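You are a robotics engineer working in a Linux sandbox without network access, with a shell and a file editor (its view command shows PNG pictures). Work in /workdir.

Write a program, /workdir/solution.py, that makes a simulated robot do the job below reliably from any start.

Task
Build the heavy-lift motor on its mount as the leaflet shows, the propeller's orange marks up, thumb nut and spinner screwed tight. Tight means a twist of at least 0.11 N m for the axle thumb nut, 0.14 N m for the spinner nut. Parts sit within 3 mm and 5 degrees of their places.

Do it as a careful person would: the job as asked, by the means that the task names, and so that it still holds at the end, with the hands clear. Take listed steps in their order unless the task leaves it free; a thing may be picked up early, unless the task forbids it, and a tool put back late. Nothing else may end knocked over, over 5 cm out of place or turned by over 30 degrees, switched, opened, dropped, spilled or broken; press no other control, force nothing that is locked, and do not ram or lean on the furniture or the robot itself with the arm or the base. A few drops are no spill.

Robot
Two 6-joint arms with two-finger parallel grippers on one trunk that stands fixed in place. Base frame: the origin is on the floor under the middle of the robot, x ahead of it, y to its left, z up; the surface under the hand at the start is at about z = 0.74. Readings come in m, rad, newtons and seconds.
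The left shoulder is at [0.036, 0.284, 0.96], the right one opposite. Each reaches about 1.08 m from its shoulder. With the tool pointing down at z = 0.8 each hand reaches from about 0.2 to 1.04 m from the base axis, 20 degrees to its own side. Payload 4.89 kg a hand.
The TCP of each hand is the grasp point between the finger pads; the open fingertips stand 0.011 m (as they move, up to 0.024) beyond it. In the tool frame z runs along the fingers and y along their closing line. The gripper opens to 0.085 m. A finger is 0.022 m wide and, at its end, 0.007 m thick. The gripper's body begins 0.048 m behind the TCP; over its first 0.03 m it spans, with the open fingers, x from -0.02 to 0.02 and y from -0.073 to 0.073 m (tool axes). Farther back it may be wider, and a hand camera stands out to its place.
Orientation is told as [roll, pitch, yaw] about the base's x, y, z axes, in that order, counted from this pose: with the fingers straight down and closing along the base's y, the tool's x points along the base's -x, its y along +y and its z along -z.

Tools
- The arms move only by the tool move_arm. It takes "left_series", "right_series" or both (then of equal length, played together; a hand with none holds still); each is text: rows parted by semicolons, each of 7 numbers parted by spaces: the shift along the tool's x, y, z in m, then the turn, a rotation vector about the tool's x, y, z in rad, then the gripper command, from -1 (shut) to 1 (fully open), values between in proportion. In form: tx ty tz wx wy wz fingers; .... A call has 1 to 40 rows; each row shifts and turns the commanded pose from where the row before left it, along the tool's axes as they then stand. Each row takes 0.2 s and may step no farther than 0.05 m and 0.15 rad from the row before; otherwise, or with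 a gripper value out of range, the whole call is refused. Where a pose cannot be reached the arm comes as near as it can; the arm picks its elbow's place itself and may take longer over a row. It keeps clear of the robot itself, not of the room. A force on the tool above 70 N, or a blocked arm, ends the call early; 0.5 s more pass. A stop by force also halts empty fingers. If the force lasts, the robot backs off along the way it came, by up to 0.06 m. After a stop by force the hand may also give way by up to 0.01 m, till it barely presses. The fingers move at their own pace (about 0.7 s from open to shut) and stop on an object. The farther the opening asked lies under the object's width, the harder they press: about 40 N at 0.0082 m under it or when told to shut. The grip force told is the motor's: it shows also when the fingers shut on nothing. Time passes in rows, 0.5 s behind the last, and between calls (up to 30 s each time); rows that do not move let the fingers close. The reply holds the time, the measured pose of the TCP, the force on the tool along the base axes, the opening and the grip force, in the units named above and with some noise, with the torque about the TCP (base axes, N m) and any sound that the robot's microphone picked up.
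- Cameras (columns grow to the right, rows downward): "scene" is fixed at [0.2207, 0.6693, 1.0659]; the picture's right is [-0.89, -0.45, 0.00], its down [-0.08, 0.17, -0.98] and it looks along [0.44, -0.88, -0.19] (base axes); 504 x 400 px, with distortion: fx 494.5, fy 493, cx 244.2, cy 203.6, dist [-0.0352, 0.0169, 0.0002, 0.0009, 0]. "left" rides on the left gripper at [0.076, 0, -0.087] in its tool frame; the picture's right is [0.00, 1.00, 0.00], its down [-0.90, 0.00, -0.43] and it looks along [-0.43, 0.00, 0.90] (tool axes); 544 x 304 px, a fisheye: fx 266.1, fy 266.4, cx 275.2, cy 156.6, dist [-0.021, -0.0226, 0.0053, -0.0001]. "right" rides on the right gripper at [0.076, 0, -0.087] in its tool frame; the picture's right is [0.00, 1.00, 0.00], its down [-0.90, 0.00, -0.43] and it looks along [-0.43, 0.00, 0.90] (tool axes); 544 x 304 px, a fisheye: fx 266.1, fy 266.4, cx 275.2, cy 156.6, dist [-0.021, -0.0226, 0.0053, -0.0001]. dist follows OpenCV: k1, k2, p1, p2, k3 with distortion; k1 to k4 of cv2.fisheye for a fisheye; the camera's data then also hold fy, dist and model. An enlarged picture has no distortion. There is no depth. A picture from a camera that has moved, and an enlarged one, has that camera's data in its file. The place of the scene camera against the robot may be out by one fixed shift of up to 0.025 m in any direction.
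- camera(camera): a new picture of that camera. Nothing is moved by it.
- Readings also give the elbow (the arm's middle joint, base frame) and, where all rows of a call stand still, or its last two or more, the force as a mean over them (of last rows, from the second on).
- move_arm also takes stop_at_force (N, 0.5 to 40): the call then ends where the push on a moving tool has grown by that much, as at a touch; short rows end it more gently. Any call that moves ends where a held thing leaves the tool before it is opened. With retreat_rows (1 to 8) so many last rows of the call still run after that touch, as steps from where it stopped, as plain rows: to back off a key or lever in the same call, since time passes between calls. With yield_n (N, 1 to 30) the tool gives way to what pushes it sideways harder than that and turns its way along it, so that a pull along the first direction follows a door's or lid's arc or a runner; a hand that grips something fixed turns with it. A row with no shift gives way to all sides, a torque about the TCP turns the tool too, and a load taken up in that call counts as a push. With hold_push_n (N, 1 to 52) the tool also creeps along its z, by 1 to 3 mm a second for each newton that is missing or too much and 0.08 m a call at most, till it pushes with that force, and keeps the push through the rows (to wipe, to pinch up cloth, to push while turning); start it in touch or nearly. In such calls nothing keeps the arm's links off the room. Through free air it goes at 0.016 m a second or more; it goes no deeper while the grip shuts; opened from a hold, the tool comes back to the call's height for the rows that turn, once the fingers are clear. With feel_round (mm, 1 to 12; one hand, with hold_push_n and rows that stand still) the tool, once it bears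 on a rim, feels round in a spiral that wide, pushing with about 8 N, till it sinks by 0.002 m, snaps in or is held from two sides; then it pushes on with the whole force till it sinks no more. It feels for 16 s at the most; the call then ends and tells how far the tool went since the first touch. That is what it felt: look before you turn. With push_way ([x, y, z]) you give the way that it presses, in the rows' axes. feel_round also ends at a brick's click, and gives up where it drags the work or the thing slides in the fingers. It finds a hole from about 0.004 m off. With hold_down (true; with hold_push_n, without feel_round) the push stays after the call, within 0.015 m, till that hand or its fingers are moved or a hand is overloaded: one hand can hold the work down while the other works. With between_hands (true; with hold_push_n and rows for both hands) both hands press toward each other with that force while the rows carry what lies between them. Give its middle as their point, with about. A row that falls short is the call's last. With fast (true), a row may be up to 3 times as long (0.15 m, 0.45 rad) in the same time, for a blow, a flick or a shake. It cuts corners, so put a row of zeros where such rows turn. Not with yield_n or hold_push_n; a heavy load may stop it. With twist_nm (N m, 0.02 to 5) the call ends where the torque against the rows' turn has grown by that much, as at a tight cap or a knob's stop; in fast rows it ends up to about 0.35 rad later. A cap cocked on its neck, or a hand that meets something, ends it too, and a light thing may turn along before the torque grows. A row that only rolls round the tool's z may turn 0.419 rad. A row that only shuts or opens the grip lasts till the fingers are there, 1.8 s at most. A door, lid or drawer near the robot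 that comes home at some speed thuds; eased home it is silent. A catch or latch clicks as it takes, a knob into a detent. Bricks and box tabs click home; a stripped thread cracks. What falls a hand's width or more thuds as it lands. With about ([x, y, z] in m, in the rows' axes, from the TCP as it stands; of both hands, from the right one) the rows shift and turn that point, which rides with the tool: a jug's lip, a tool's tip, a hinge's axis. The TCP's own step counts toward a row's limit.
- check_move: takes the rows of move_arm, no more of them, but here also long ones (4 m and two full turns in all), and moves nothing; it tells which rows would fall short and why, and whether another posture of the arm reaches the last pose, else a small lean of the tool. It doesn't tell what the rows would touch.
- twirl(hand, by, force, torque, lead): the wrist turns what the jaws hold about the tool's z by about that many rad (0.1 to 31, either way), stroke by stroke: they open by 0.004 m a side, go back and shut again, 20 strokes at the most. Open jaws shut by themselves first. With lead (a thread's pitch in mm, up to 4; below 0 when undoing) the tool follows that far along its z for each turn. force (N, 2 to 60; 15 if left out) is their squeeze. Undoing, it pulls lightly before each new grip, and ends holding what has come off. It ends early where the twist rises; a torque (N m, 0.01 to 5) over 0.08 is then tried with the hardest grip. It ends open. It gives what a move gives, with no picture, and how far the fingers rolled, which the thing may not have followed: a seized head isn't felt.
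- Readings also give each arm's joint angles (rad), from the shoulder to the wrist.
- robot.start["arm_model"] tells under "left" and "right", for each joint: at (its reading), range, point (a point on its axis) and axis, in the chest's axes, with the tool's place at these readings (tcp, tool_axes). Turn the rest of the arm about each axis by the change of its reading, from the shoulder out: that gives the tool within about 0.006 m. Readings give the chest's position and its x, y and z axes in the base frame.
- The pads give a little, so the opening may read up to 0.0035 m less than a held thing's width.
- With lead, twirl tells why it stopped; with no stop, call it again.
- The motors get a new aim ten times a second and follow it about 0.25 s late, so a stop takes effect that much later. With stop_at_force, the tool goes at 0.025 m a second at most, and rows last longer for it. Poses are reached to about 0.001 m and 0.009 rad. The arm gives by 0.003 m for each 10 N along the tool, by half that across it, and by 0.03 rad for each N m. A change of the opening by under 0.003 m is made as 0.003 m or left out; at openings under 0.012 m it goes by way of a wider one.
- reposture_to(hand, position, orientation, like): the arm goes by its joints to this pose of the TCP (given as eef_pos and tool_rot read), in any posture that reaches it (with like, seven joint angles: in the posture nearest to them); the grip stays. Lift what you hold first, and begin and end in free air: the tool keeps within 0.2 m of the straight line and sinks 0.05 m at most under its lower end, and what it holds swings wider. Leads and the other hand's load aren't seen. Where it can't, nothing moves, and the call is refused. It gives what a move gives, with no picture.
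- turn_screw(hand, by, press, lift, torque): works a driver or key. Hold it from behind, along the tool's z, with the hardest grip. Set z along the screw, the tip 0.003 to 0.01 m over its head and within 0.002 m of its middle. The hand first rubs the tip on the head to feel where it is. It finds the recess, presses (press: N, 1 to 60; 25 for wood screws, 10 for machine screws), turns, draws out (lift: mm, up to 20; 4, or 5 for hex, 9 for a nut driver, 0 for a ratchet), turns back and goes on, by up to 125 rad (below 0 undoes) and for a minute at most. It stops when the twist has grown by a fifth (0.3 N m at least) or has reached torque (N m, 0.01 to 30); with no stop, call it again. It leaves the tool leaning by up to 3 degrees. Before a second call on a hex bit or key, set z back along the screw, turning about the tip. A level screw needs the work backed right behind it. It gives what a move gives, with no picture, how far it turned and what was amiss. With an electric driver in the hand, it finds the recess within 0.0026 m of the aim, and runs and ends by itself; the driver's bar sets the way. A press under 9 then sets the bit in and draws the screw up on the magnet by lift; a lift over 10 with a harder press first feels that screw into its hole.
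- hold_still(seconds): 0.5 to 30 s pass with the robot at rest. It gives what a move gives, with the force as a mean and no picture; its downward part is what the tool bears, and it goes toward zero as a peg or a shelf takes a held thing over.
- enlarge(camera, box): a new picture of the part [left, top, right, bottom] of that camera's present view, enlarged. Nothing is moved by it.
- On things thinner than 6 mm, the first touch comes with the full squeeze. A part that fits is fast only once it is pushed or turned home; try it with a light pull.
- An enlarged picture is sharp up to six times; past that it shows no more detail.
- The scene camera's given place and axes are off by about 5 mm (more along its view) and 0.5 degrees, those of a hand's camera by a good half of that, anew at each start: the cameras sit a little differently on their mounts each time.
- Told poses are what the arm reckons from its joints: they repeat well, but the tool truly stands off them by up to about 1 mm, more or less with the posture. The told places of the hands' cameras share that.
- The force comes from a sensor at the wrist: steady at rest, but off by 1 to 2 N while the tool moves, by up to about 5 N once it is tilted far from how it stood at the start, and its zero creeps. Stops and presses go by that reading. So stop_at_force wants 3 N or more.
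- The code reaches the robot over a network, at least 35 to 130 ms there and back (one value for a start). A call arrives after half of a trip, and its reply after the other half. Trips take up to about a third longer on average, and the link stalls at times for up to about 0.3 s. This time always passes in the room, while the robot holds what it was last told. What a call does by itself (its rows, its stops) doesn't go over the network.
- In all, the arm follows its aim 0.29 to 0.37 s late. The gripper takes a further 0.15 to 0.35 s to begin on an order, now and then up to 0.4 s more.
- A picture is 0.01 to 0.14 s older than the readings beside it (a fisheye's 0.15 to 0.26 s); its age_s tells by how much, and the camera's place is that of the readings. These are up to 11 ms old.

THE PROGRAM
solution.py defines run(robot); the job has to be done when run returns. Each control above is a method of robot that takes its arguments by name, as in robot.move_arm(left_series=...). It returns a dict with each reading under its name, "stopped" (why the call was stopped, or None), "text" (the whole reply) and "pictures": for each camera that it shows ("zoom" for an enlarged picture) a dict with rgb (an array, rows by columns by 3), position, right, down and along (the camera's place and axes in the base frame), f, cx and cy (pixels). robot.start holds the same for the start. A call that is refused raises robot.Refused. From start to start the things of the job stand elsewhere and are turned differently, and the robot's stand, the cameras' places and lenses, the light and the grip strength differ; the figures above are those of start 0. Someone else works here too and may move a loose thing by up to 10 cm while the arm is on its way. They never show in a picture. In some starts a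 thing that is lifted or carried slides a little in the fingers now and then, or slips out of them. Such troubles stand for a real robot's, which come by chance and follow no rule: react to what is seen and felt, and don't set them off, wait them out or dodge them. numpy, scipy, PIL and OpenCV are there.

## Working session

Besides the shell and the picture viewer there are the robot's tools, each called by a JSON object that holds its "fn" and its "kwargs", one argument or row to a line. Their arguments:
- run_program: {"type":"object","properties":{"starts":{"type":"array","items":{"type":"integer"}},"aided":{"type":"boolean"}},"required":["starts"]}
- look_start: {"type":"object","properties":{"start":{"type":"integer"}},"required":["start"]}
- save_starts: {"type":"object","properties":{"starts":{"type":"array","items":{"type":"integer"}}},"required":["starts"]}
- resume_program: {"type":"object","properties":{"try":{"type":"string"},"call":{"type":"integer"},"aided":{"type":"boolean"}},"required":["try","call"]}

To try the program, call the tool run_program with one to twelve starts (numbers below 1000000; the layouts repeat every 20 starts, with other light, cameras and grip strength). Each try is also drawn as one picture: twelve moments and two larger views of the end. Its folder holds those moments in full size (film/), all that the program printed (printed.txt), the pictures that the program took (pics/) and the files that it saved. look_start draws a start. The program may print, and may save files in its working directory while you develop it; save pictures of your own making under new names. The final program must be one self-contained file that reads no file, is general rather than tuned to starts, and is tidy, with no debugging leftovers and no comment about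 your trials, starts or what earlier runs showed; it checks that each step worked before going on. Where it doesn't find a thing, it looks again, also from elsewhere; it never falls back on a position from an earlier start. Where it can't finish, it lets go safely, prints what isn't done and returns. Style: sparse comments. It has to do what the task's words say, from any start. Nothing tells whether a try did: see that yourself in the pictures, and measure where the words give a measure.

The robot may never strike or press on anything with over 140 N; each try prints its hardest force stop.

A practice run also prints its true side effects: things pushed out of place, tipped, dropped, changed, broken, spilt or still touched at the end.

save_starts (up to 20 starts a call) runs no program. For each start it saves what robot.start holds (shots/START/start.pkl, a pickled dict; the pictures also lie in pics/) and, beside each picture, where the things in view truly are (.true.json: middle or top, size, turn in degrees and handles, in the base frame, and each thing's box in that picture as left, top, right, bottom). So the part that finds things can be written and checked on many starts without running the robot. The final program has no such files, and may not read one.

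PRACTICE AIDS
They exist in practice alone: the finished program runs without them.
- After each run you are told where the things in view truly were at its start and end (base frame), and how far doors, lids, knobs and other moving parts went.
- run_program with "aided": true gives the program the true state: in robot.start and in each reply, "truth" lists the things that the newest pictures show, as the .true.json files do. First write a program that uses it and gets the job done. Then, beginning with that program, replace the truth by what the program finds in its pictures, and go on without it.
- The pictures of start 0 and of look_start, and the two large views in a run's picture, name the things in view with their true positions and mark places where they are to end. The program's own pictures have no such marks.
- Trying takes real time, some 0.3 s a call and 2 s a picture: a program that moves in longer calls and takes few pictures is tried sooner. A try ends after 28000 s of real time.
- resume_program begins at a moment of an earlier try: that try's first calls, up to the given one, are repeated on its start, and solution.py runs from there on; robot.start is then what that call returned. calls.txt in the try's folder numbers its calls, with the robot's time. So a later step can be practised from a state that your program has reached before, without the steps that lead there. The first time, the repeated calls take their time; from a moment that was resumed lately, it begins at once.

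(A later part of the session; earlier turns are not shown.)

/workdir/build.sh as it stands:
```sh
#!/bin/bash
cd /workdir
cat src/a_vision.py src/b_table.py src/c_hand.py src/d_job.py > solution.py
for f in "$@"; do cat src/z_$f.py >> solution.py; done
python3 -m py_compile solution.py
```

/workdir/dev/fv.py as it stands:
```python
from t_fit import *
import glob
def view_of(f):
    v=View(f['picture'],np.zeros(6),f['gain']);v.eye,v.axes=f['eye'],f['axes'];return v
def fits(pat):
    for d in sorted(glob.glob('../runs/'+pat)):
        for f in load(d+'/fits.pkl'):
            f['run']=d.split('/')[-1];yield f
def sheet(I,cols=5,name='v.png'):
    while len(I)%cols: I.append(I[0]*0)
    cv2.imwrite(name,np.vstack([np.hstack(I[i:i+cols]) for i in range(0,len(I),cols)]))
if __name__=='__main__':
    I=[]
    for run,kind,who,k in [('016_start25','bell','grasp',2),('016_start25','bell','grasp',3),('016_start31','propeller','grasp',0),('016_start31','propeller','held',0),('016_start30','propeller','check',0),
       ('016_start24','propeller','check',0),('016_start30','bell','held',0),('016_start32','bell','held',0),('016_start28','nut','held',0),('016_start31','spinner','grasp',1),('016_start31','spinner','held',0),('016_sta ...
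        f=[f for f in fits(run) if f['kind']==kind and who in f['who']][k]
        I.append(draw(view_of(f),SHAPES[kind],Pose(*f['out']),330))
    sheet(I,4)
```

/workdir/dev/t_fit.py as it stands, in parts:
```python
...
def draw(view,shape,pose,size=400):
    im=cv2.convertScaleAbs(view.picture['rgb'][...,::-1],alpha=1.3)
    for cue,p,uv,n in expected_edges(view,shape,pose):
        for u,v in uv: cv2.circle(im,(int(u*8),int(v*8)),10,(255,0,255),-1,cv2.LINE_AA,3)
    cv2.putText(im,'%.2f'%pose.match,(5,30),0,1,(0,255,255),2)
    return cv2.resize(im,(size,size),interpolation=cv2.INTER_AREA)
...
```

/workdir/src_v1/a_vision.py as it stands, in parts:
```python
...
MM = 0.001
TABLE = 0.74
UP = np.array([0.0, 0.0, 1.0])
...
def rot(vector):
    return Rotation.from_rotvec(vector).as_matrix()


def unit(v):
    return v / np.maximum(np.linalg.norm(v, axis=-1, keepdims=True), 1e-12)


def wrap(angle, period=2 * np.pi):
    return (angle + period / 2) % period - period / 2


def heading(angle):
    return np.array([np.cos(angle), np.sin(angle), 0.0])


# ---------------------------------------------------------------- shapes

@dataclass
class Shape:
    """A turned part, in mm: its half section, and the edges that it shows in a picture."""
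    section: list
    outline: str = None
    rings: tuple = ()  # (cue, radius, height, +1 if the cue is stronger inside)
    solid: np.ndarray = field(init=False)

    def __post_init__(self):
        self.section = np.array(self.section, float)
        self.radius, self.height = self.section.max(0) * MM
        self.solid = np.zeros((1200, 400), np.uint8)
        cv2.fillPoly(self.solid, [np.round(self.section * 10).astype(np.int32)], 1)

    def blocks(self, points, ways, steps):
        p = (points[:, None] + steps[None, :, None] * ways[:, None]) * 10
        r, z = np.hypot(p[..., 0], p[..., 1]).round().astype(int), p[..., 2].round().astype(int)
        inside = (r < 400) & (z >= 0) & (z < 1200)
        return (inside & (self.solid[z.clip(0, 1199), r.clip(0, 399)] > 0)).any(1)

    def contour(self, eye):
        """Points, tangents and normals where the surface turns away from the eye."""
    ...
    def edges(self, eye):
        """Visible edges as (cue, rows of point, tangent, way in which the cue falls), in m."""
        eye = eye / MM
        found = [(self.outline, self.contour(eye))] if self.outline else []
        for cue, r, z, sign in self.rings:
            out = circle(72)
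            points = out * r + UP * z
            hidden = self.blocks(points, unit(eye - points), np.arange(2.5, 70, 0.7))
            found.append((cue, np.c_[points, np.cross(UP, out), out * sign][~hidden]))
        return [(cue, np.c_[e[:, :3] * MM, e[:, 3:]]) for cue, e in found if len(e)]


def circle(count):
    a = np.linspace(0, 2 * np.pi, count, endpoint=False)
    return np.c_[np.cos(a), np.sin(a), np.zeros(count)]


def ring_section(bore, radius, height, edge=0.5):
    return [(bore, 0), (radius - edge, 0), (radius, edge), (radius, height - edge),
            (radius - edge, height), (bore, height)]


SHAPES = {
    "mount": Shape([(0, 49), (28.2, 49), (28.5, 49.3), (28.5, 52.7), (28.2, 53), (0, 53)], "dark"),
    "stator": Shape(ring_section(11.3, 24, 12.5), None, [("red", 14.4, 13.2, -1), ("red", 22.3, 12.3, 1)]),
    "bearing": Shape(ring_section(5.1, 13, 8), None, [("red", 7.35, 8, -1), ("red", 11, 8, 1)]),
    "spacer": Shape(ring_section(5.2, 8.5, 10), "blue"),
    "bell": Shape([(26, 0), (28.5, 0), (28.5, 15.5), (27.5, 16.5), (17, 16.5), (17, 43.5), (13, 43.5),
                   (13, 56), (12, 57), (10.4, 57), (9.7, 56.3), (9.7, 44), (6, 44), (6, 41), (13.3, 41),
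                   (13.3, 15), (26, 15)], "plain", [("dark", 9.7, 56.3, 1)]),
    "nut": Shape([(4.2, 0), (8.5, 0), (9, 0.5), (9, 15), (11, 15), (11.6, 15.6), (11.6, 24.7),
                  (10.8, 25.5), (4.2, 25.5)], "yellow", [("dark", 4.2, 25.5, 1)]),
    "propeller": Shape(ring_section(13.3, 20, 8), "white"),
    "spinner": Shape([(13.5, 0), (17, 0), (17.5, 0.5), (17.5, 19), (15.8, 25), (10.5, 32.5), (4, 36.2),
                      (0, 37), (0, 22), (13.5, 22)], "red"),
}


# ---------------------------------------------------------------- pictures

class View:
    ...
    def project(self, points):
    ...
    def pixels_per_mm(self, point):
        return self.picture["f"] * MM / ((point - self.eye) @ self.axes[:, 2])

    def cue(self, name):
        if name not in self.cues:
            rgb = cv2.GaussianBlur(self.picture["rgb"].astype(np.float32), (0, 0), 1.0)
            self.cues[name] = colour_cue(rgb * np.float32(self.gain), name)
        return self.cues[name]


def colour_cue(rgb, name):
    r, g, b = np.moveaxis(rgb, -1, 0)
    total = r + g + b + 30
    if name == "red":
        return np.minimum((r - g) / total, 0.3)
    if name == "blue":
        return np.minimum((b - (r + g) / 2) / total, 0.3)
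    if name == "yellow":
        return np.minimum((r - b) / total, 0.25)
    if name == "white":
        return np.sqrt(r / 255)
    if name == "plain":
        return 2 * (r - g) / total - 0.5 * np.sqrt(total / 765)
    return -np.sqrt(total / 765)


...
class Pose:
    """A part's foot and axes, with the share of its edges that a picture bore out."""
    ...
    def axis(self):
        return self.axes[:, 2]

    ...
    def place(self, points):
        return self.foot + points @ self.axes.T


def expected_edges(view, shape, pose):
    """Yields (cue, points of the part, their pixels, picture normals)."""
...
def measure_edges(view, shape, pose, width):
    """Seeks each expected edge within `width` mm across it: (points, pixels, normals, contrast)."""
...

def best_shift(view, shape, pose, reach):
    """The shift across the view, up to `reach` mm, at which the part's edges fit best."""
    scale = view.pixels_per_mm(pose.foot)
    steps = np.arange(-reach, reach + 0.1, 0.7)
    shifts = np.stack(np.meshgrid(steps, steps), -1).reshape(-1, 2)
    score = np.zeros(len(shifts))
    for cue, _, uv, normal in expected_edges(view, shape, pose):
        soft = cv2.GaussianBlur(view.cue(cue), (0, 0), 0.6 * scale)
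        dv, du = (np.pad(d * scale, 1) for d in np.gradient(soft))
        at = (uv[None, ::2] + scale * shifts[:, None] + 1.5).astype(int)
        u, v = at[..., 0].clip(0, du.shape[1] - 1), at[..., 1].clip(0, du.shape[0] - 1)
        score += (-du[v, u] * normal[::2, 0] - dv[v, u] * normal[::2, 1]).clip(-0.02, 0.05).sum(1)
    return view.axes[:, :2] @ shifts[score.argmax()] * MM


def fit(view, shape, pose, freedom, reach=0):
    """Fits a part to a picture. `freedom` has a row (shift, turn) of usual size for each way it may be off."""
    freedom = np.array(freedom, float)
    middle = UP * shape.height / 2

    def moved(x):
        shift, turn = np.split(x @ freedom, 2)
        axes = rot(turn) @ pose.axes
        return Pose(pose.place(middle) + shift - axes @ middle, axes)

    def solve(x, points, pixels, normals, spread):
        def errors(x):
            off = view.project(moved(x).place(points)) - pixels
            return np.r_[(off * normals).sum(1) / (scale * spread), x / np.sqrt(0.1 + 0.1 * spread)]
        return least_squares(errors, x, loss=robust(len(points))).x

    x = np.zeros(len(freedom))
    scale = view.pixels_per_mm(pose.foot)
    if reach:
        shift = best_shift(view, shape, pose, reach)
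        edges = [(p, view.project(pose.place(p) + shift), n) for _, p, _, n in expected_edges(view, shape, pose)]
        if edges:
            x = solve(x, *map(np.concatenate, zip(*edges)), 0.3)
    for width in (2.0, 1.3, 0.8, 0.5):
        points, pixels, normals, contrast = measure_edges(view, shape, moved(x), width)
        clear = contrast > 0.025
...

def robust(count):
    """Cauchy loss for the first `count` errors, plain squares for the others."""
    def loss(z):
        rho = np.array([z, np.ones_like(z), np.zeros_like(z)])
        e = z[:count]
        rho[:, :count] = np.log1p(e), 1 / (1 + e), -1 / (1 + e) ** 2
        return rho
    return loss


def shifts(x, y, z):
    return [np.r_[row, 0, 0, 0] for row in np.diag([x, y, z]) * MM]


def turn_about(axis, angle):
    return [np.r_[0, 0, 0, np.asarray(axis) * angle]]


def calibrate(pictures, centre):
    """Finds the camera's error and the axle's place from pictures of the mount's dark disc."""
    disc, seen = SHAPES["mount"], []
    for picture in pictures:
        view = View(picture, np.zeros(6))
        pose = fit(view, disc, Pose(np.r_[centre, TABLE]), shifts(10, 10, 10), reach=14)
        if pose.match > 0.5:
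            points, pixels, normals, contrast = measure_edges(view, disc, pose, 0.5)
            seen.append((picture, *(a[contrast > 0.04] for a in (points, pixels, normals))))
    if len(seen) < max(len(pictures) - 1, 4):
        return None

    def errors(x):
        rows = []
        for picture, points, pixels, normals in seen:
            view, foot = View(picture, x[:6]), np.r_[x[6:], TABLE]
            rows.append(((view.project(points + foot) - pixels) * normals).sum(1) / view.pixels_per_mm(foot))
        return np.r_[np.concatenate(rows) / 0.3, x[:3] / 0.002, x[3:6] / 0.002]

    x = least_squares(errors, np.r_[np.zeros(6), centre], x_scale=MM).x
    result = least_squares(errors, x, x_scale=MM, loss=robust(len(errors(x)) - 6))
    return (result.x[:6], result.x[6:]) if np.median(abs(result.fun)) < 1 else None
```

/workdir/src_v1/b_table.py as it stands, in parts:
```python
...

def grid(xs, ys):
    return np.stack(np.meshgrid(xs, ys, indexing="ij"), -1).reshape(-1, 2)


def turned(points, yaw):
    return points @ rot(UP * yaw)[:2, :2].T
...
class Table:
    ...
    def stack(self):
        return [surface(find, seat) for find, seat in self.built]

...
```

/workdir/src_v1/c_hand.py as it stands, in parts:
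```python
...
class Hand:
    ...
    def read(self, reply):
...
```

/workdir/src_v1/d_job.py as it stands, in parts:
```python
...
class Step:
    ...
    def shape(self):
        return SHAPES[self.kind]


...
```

View /workdir/dev/v.png

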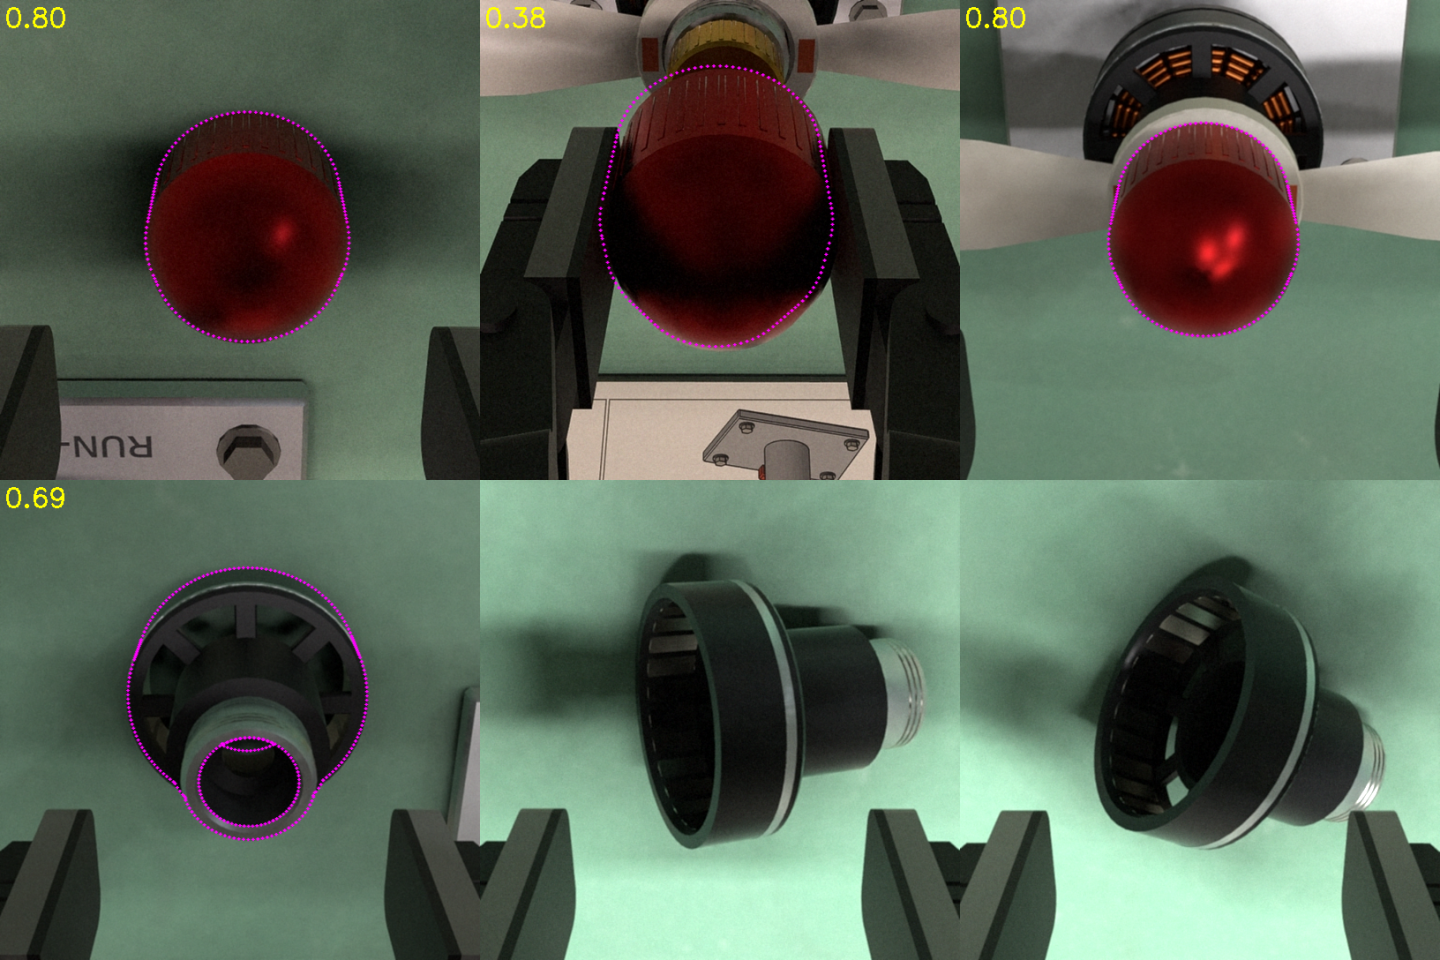

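```bash
cd /workdir; python3 - <<'E'
s=open('src/a_vision.py').read()

s=s.replace('''    rings: tuple = ()  # (cue, radius, height, +1 if the cue is stronger inside)
    solid: np.ndarray = field(init=False)

    def __post_init__(self):
        self.section = np.array(self.section, float)
        self.radius, self.height = self.section.max(0) * MM
''','''    rings: tuple = ()  # (cue, radius, height, +1 if the cue is stronger inside)
    marks: tuple = ()  # red patches on top: (x from, x to, half width)
    rests: tuple = (0.35,)  # tilts at which it may come to lie

    def __post_init__(self):
        self.section = np.array(self.section, float)
        self.radius, self.height = self.section.max(0) * MM
        self.points = np.vstack([circle(24) * r + UP * z for r, z in self.section * MM])
''')
s=s.replace('''        found = [(self.outline, self.contour(eye))] if self.outline else []
        for cue, r, z, sign in self.rings:
            out = circle(72)
            points = out * r + UP * z
            hidden = self.blocks(points, unit(eye - points), np.arange(2.5, 70, 0.7))
            found.append((cue, np.c_[points, np.cross(UP, out), out * sign][~hidden]))
        return [(cue, np.c_[e[:, :3] * MM, e[:, 3:]]) for cue, e in found if len(e)]
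''','''        found = [(self.outline, self.contour(eye))] if self.outline else []
        lines = [(cue, circle(72) * r + UP * z, circle(72) * sign) for cue, r, z, sign in self.rings]
        for start, end, half in self.marks:
            corners = np.array([(start, -half), (end, -half), (end, half), (start, half)])
            for a, b in zip(corners, np.roll(corners, -1, 0)):
                points = np.linspace(np.r_[a, self.height / MM], np.r_[b, self.height / MM], int(2 * np.hypot(*b - a)))
                lines.append(("red", points[1:-1], np.tile(unit(np.cross([*b - a, 0], UP)), (len(points) - 2, 1))))
        for cue, points, out in lines:
            hidden = self.blocks(points, unit(eye - points), np.arange(2.5, 70, 0.7))
            found.append((cue, np.c_[points, np.cross(UP, out), out][~hidden]))
        return [(cue, np.c_[e[:, :3] * MM, e[:, 3:]]) for cue, e in found if len(e)]
''')
a=s.index('SHAPES = {');b=s.index('# ---------------------------------------------------------------- pictures')
s=s[:a]+'''SHAPES = {
    "mount": Shape([(0, 49), (28.2, 49), (28.5, 49.3), (28.5, 52.7), (28.2, 53), (0, 53)], "dark"),
    "stator": Shape(ring_section(11.3, 24, 13), rings=[("red", 14.4, 13.2, -1), ("red", 22.3, 12.3, 1)]),
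    "bearing": Shape(ring_section(5.1, 13, 8), rings=[("red", 7.35, 8, -1), ("red", 11, 8, 1)]),
    "spacer": Shape(ring_section(5.2, 8.5, 10), "blue", rests=(1.57,)),
    "bell": Shape([(26, 0), (28.5, 0), (28.5, 15.5), (27.5, 16.5), (17, 16.5), (17, 43.5), (13, 43.5),
                   (13, 56), (12, 57), (10.4, 57), (9.7, 56.3), (9.7, 44), (6, 44), (6, 41), (13.3, 41),
                   (13.3, 15), (26, 15)], "plain", [("dark", 9.7, 56.3, 1)], rests=(0.25, 1.95)),
    "nut": Shape([(4.2, 0), (8.5, 0), (9, 0.5), (9, 15), (11, 15), (11.6, 15.6), (11.6, 24.7),
                  (10.8, 25.5), (4.2, 25.5)], "yellow", [("dark", 4.2, 25.5, 1)], rests=(1.45,)),
    "propeller": Shape(ring_section(13.3, 20, 8), marks=[(15.2, 18.8, 4), (-18.8, -15.2, 4)]),
    "spinner": Shape([(13.5, 0), (17, 0), (17.5, 0.5), (17.5, 19), (15.8, 25), (10.5, 32.5), (4, 36.2),
                      (0, 37), (0, 22), (13.5, 22)], "red", rests=(1.6,)),
}


'''+s[b:]
s=s.replace('''    if name == "white":
        return np.sqrt(r / 255)
''','')
s=s.replace('''    def cue(self, name):
        if name not in self.cues:
            rgb = cv2.GaussianBlur(self.picture["rgb"].astype(np.float32), (0, 0), 1.0)
            self.cues[name] = colour_cue(rgb * np.float32(self.gain), name)
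        return self.cues[name]
''','''    def cue(self, name):
        if name not in self.cues:
            rgb = cv2.GaussianBlur(self.picture["rgb"].astype(np.float32), (0, 0), 1.0)
            self.cues[name] = colour_cue(rgb * np.float32(self.gain), name)
        return self.cues[name]

    def slopes(self, name, scale):
        """How a cue changes along the rows and the columns, per mm; `scale` is in pixels per mm."""
        if (name, scale) not in self.cues:
            soft = cv2.GaussianBlur(self.cue(name), (0, 0), 0.7 * scale)
            self.cues[name, scale] = [np.pad(d * scale, 1) for d in np.gradient(soft)[::-1]]
        return self.cues[name, scale]
''')
a=s.index('def best_shift(');b=s.index('def robust(')
s=s[:a]+'''def best_shift(view, shape, pose, reach):
    """The shift across the view, up to `reach` mm, at which the part's edges fit best, and how well."""
    scale = view.pixels_per_mm(pose.foot)
    shifts = grid(*[np.arange(-reach, reach + 0.1, 0.8)] * 2)
    score, count = np.zeros(len(shifts)), 30
    for cue, _, uv, normal in expected_edges(view, shape, pose):
        du, dv = view.slopes(cue, max(round(scale), 1))
        at = (uv[None, ::2] + scale * shifts[:, None] + 1.5).astype(int)
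        u, v = at[..., 0].clip(0, du.shape[1] - 1), at[..., 1].clip(0, du.shape[0] - 1)
        score += (-du[v, u] * normal[::2, 0] - dv[v, u] * normal[::2, 1]).clip(-0.02, 0.05).sum(1)
        count += u.shape[1]
    return view.axes[:, :2] @ shifts[score.argmax()] * MM, score.max() / count


def fit(views, shape, pose, freedom, reach=0):
    """Fits a part to pictures. `freedom` has a row (shift, turn) of usual size for each way it may be off."""
    freedom = np.array(freedom, float)
    middle = UP * shape.height / 2

    def moved(x):
        shift, turn = np.split(x @ freedom, 2)
        axes = rot(turn) @ pose.axes
        return Pose(pose.place(middle) + shift - axes @ middle, axes)

    def misses(x, edges):
        now = moved(x)
        return np.concatenate([[], *(((view.project(now.place(points)) - pixels) * normals).sum(1)
                                     / view.pixels_per_mm(pose.foot) for view, points, pixels, normals in edges)])

    def solve(x, edges, spread):
        return least_squares(lambda x: np.r_[misses(x, edges) / spread, x / np.sqrt(0.1 + 0.1 * spread)],
                             x, loss=robust(len(x)), ftol=1e-4).x

    def measured(x, width, contrast):
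        found = [(view, *measure_edges(view, shape, moved(x), width)) for view in views]
        return [(view, *(a[c > contrast] for a in rest)) for view, *rest, c in found], sum(len(e[1]) for e in found)

    x = np.zeros(len(freedom))
    if reach:
        edges = []
        for view in views:
            shift = best_shift(view, shape, pose, reach)[0]
            edges += [(view, p, view.project(pose.place(p) + shift), n) for _, p, _, n in expected_edges(view, shape, pose)]
        x = solve(x, edges, 0.3)
    for width in (2.0, 1.3, 0.8, 0.5):
        x = solve(x, measured(x, width, 0.025)[0], width / 4)
    result = moved(x)
    edges, count = measured(x, 1.5, 0.04)
    result.match = (abs(misses(x, edges)) < 0.45).sum() / max(count, 40 * len(views))
    return result


'''+s[b:]
s=s.replace('''def robust(count):
    """Cauchy loss for the first `count` errors, plain squares for the others."""
    def loss(z):
        rho = np.array([z, np.ones_like(z), np.zeros_like(z)])
        e = z[:count]
        rho[:, :count] = np.log1p(e), 1 / (1 + e), -1 / (1 + e) ** 2
        return rho
    return loss
''','''def robust(count):
    """Cauchy loss, but plain squares for the last `count` errors."""
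    def loss(z):
        rho = np.array([z, np.ones_like(z), np.zeros_like(z)])
        e = z[:-count]
        rho[:, :-count] = np.log1p(e), 1 / (1 + e), -1 / (1 + e) ** 2
        return rho
    return loss
''')
s=s.replace('''def shifts(x, y, z):
    return [np.r_[row, 0, 0, 0] for row in np.diag([x, y, z]) * MM]


def turn_about(axis, angle):
    return [np.r_[0, 0, 0, np.asarray(axis) * angle]]
''','''def play(shift, turn=(0, 0, 0)):
    """Freedom along (mm) and about (rad) the base's axes."""
    rows = np.diag([*np.multiply(shift, MM), *turn])
    return rows[rows.any(1)]


def resting(shape, xy, tilt, yaw):
    """A part that lies on the table with its middle over `xy`."""
    pose = Pose(np.zeros(3), rot(heading(yaw + np.pi / 2) * tilt) @ rot(UP * yaw))
    pose.foot = np.r_[xy - pose.axis[:2] * shape.height / 2, TABLE - pose.place(shape.points)[:, 2].min()]
    return pose


def find_pose(views, shape, xy, yaw):
    """How a loose part lies: upright, or as it may have come to rest after a fall."""
    def fits(guesses):
        return [fit(views, shape, guess, play((15, 15, 8), (0.15, 0.15, 0.15)), reach=16) for guess in guesses]

    poses = fits([resting(shape, xy, 0, yaw)])
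    if poses[0].match < 0.8 and shape.outline:
        poses += fits([resting(shape, xy, np.pi, yaw)])
    if max(pose.match for pose in poses) < 0.6:
        guesses = [resting(shape, xy, tilt, way) for tilt in shape.rests
                   for way in np.linspace(0, 2 * np.pi, 8 + int(20 * tilt), endpoint=False)]
        poses += fits(sorted(guesses, key=lambda guess: -sum(best_shift(view, shape, guess, 16)[1] for view in views))[:5])
    return max(poses, key=lambda pose: pose.match)
''')
s=s.replace('''pose = fit(view, disc, Pose(np.r_[centre, TABLE]), shifts(10, 10, 10), reach=14)''','''pose = fit([view], disc, Pose(np.r_[centre, TABLE]), play((10, 10, 10)), reach=14)''')
s=s.replace('loss=robust(len(errors(x)) - 6))','loss=robust(6))')
s=s.replace('''def heading(angle):
    return np.array([np.cos(angle), np.sin(angle), 0.0])
''','''def heading(angle):
    return np.array([np.cos(angle), np.sin(angle), 0.0])


def grid(xs, ys):
    return np.stack(np.meshgrid(xs, ys, indexing="ij"), -1).reshape(-1, 2)
''')
open('src/a_vision.py','w').write(s)
s=open('src/b_table.py').read()
s=s.replace('''def grid(xs, ys):
    return np.stack(np.meshgrid(xs, ys, indexing="ij"), -1).reshape(-1, 2)


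''','')
open('src/b_table.py','w').write(s)
E
./build.sh; cd dev; cat > t_bell.py <<'E'
from fv import *
F=[f for f in fits('016_start25') if f['kind']=='bell'][2:]
V=[view_of(f) for f in F]
for f,v in zip(F,V): print(v.eye,end=';')
sh=SHAPES['bell']
t=time.time();p=find_pose([V[0],V[1]],sh,np.array([0.5075,-0.430]),0);print(time.time()-t,p.foot*1e3,np.degrees(p.tilt),p.match)
V=V[:8]
p=fit(V,sh,p,play((5,5,5),(.1,.1,.1)));print(p.foot*1e3,np.degrees(p.tilt),p.match,p.place(sh.points)[:,2].min())
import collections
R=collections.defaultdict(list)
for v in V:
    pts,pix,nor,con=measure_edges(v,sh,p,3)
    off=((pix-v.project(p.place(pts)))*nor).sum(1)/v.pixels_per_mm(p.foot)
    for q,o,c in zip(pts,off,con): R[(round(np.hypot(*q[:2])*1e3),int(round(q[2]*1e3/2)*2))].append((o,c))
for k in sorted(R,key=lambda k:k[::-1]):
    a=np.array(R[k]);print(k,len(a),'%.2f %.2f c%.2f'%(np.median(a[:,0]),np.median(abs(a[:,0]-np.median(a[:,0]))),np.median(a[:,1])),end=' | ')
sheet([draw(v,sh,p,500) for v in V[:3]],3)
E
python3 t_bell.py
```

```text
[ 0.43 -0.43  0.93];[ 0.44 -0.39  0.93];[ 0.44 -0.47  0.93];[ 0.43 -0.43  0.93];[ 0.44 -0.39  0.93];[ 0.44 -0.47  0.93];[ 0.43 -0.43  0.93];[ 0.44 -0.39  0.93];[ 0.43 -0.43  0.93];[ 0.44 -0.39  0.93];[ 0.44 -0.47  0.93];[ 0.43 -0.43  0.93];[ 0.44 -0.39  0.93];[ 0.44 -0.47  0.93];[ 0.43 -0.43  0.93];[ 0.44 -0.39  0.93];4.302465915679932 [ 504.47 -439.74  772.8 ] 112.96255203484148 0.5087378640776699
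[ 504.45 -439.89  772.91] 112.84617845412751 0.4882793017456359 0.739191548299793
(28, 0) 619 -0.30 0.40 c0.17 | (29, 0) 114 -0.25 0.60 c0.15 | (28, 2) 14 -0.43 0.12 c0.11 | (29, 2) 2 -1.05 0.25 c0.05 | (28, 4) 28 -0.53 0.23 c0.10 | (29, 4) 4 -1.23 0.20 c0.05 | (28, 6) 14 -0.63 0.17 c0.11 | (29, 6) 2 -1.30 0.75 c0.05 | (28, 8) 14 -0.40 0.12 c0.11 | (29, 8) 2 -0.15 2.10 c0.07 | (28, 10) 28 -0.70 0.22 c0.11 | (29, 10) 4 -0.45 0.32 c0.05 | (28, 12) 14 -0.63 0.23 c0.10 | (29, 12) 2 -0.53 0.22 c0.05 | (28, 14) 28 -0.60 0.35 c0.10 | (29, 14) 4 -0.93 0.25 c0.05 | (27, 16) 14 0.12 0.15 c0.14 | (28, 16) 317 -0.45 0.60 c0.15 | (29, 16) 25 -1.00 0.55 c0.09 | (17, 22) 6 -0.75 0.23 c0.06 | (17, 24) 6 -0.85 0.17 c0.08 | (17, 26) 12 -0.68 0.37 c0.09 | (17, 28) 12 -0.65 0.30 c0.09 | (17, 30) 12 -0.68 0.25 c0.10 | (17, 32) 24 -0.83 0.20 c0.09 | (17, 34) 12 -0.78 0.08 c0.09 | (17, 36) 32 -0.60 0.30 c0.10 | (17, 38) 16 -0.73 0.25 c0.09 | (17, 40) 32 -0.60 0.32 c0.10 | (17, 42) 16 -0.58 0.22 c0.11 | (17, 44) 181 -0.50 0.30 c0.12 | (13, 48) 6 1.30 0.95 c0.04 | (13, 50) 6 1.15 1.00 c0.05 | (13, 52) 24 0.02 1.25 c0.07 | (13, 54) 16 0.02 0.28 c0.08 | (12, 56) 138 -0.35 0.25 c0.10 | (13, 56) 205 -0.30 0.35 c0.10 | 
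```

View /workdir/dev/v.png

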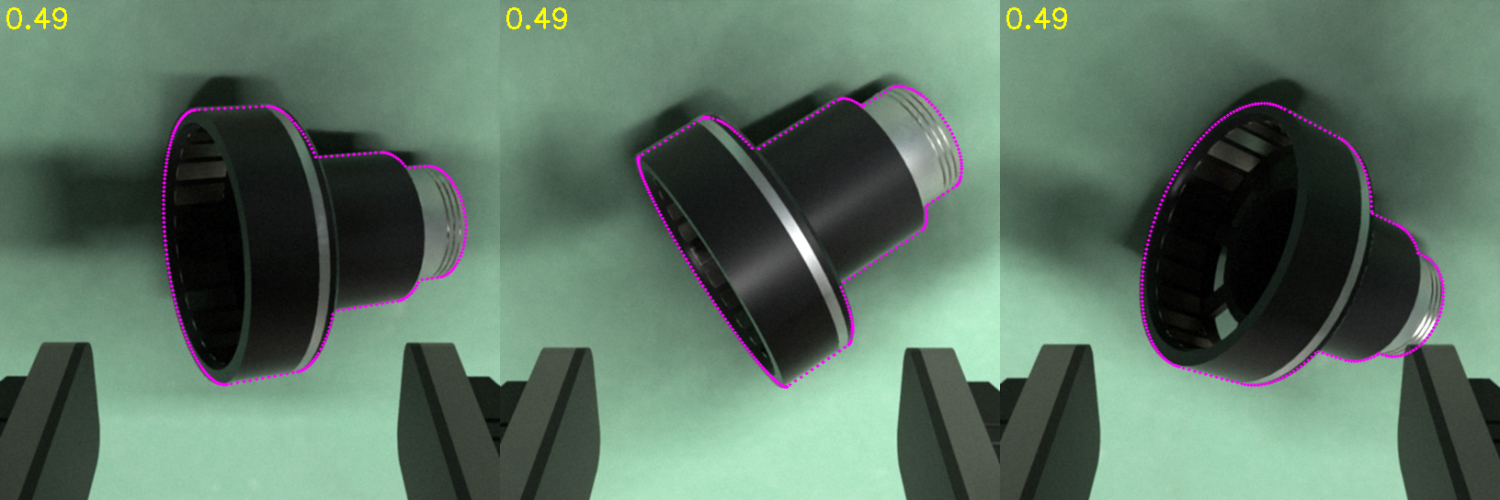

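```bash
cd /workdir; sed -i 's/result.match = (abs(misses(x, edges)) < 0.45).sum()/result.match = (abs(misses(x, edges)) < max(0.45, 0.025 * shape.radius \/ MM)).sum()/' src/a_vision.py; ./build.sh; cd dev; cat > t_bell2.py <<'E'
from fv import *
F=[f for f in fits('016_start25') if f['kind']=='bell'][2:]
V=[view_of(f) for f in F][:3]
U=[f for f in fits('01[56]_*') if f['kind']=='bell' and f['out'][2]>0.3]
p0=Pose(np.array([.50445,-.43989,.77291]));p0=find_pose(V[:2],SHAPES['bell'],np.array([0.5075,-0.430]),0)
for R,h,rn,cue in [(28.5,16.5,17,'plain'),(28.3,18,16.7,'plain'),(28.2,19,16.6,'plain'),(28.4,18,16.8,'dark')]:
    sh=Shape([(26,0),(R,0),(R,h-1),(R-1,h),(rn,h),(rn,43.5),(13,43.5),(13,56),(12,57),(10.4,57),(9.7,56.3),(9.7,44),(6,44),(6,41),(13.3,41),(13.3,15),(26,15)],cue,[("dark",9.7,56.3,1)])
    p=fit(V,sh,p0,play((5,5,5),(.1,.1,.1)))
    out=[]
    for who in('grasp','held','check'):
        out.append(np.percentile([fit([view_of(f)],sh,Pose(*f['out']),play((2,2,.3))).match for f in U if who in f['who']],[0,50]))
    print(R,h,rn,cue,'lying %.2f tilt %.1f low %.4f'%(p.match,np.degrees(p.tilt),p.place(sh.points)[:,2].min()),*out)
E
python3 t_bell2.py; cat > t_prop.py <<'E'
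from fv import *
I=[]
for f in fits('01[56]_*'):
    if f['kind']!='propeller': continue
    t=[t for t in f['truth'] if 'prop' in t['name']][0]
    v=view_of(f);p=Pose(f['start'][0],rot(UP*np.radians(t['yaw']+3)))
    q=fit([v],SHAPES['propeller'],p,play((5,5,0.05),(0,0,0.1)),reach=8)
    print(f['run'][-2:],f['who'][-5:],'%.2f'%q.match,(q.foot[:2]-t['centre'][:2])*1e3,'%.1f'%wrap(np.degrees(np.arctan2(q.axes[1,0],q.axes[0,0]))-t['yaw'],180),end=' | ' if 'seat' not in f['who'] else '\n')
    if f['run'][-2:] in('30','31'): I.append(draw(v,SHAPES['propeller'],q,360))
sheet(I,4)
E
python3 t_prop.py
```

```text
28.5 16.5 17 plain lying 0.71 tilt 113.0 low 0.7392 [0.7  0.78] [0.56 0.68] [0.78 0.8 ]
28.3 18 16.7 plain lying 0.75 tilt 111.2 low 0.7400 [0.7  0.77] [0.55 0.69] [0.75 0.79]
28.2 19 16.6 plain lying 0.74 tilt 110.2 low 0.7398 [0.69 0.76] [0.55 0.68] [0.76 0.78]
28.4 18 16.8 dark lying 0.78 tilt 111.8 low 0.7398 [0.72 0.84] [0.66 0.76] [0.81 0.83]
20 grasp 1.00 [ 0.46 -0.2 ] 0.5 | 20 grasp 1.00 [ 0.46 -0.5 ] 0.4 | 20 _pose 1.00 [-0.24 -0.88] -0.5 | 20 _seat 1.00 [ 1.   -0.41] -0.6
21 grasp 1.00 [0.94 0.29] -0.3 | 21 grasp 1.00 [1.66 0.05] -0.3 | 21 _pose 1.00 [0.29 0.19] 0.6 | 21 _seat 1.00 [1.11 0.16] 0.1
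22 grasp 1.00 [ 0.99 -0.25] -0.2 | 22 grasp 1.00 [ 0.82 -0.76] -0.2 | 22 _pose 1.00 [-0.23 -0.72] -0.2 | 22 _seat 1.00 [ 0.35 -0.08] -0.2
23 grasp 1.00 [-0.16 -1.03] 0.4 | 23 grasp 1.00 [-1.07 -1.6 ] 0.3 | 23 _pose 1.00 [-0.78 -1.32] 0.4 | 23 _seat 1.00 [ 0.2  -0.42] 0.5
24 grasp 1.00 [-0.7 -0.5] 0.4 | 24 grasp 1.00 [-0.29 -0.47] 0.4 | 24 _pose 1.00 [-0.03 -0.25] 0.3 | 24 _seat 1.00 [-0.48 -0.5 ] 0.4
26 grasp 1.00 [0.96 0.4 ] -0.3 | 26 grasp 1.00 [0.63 0.42] -0.3 | 26 _pose 1.00 [0.09 0.74] -0.1 | 26 _seat 1.00 [ 1.14 -0.48] -0.1
27 grasp 1.00 [ 0.76 -0.37] 0.2 | 27 grasp 1.00 [ 0.94 -0.92] 0.2 | 27 _pose 1.00 [ 0.62 -1.08] 0.1 | 27 _seat 1.00 [ 0.81 -0.13] 0.0
28 grasp 1.00 [0.13 1.16] -0.1 | 28 grasp 1.00 [0.49 0.48] -0.1 | 28 _pose 1.00 [-0.09 -0.02] -0.3 | 28 _seat 1.00 [0.19 0.6 ] -0.3
29 grasp 1.00 [0.36 0.57] 0.1 | 29 grasp 1.00 [-0.12  0.61] -0.0 | 29 _pose 1.00 [-0.59  0.74] -0.2 | 29 _seat 1.00 [0.35 0.25] -0.2
30 grasp 1.00 [-0.24  1.34] 0.1 | 30 grasp 1.00 [-0.59  1.72] 0.1 | 30 _pose 1.00 [-1.16  1.74] -0.5 | 30 _seat 1.00 [-0.56  0.99] 0.4
31 grasp 1.00 [-0.92  0.39] -0.2 | 31 grasp 1.00 [-0.85  0.36] -0.1 | 31 _pose 1.00 [-0.24  0.07] -0.3 | 31 _seat 1.00 [-0.   -0.34] -0.2
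32 grasp 1.00 [ 0.24 -0.12] 0.2 | 32 grasp 1.00 [ 0.53 -0.44] 0.1 | 32 _pose 1.00 [ 0.14 -0.62] 0.3 | 32 _seat 1.00 [-0.36  0.63] 0.3
```

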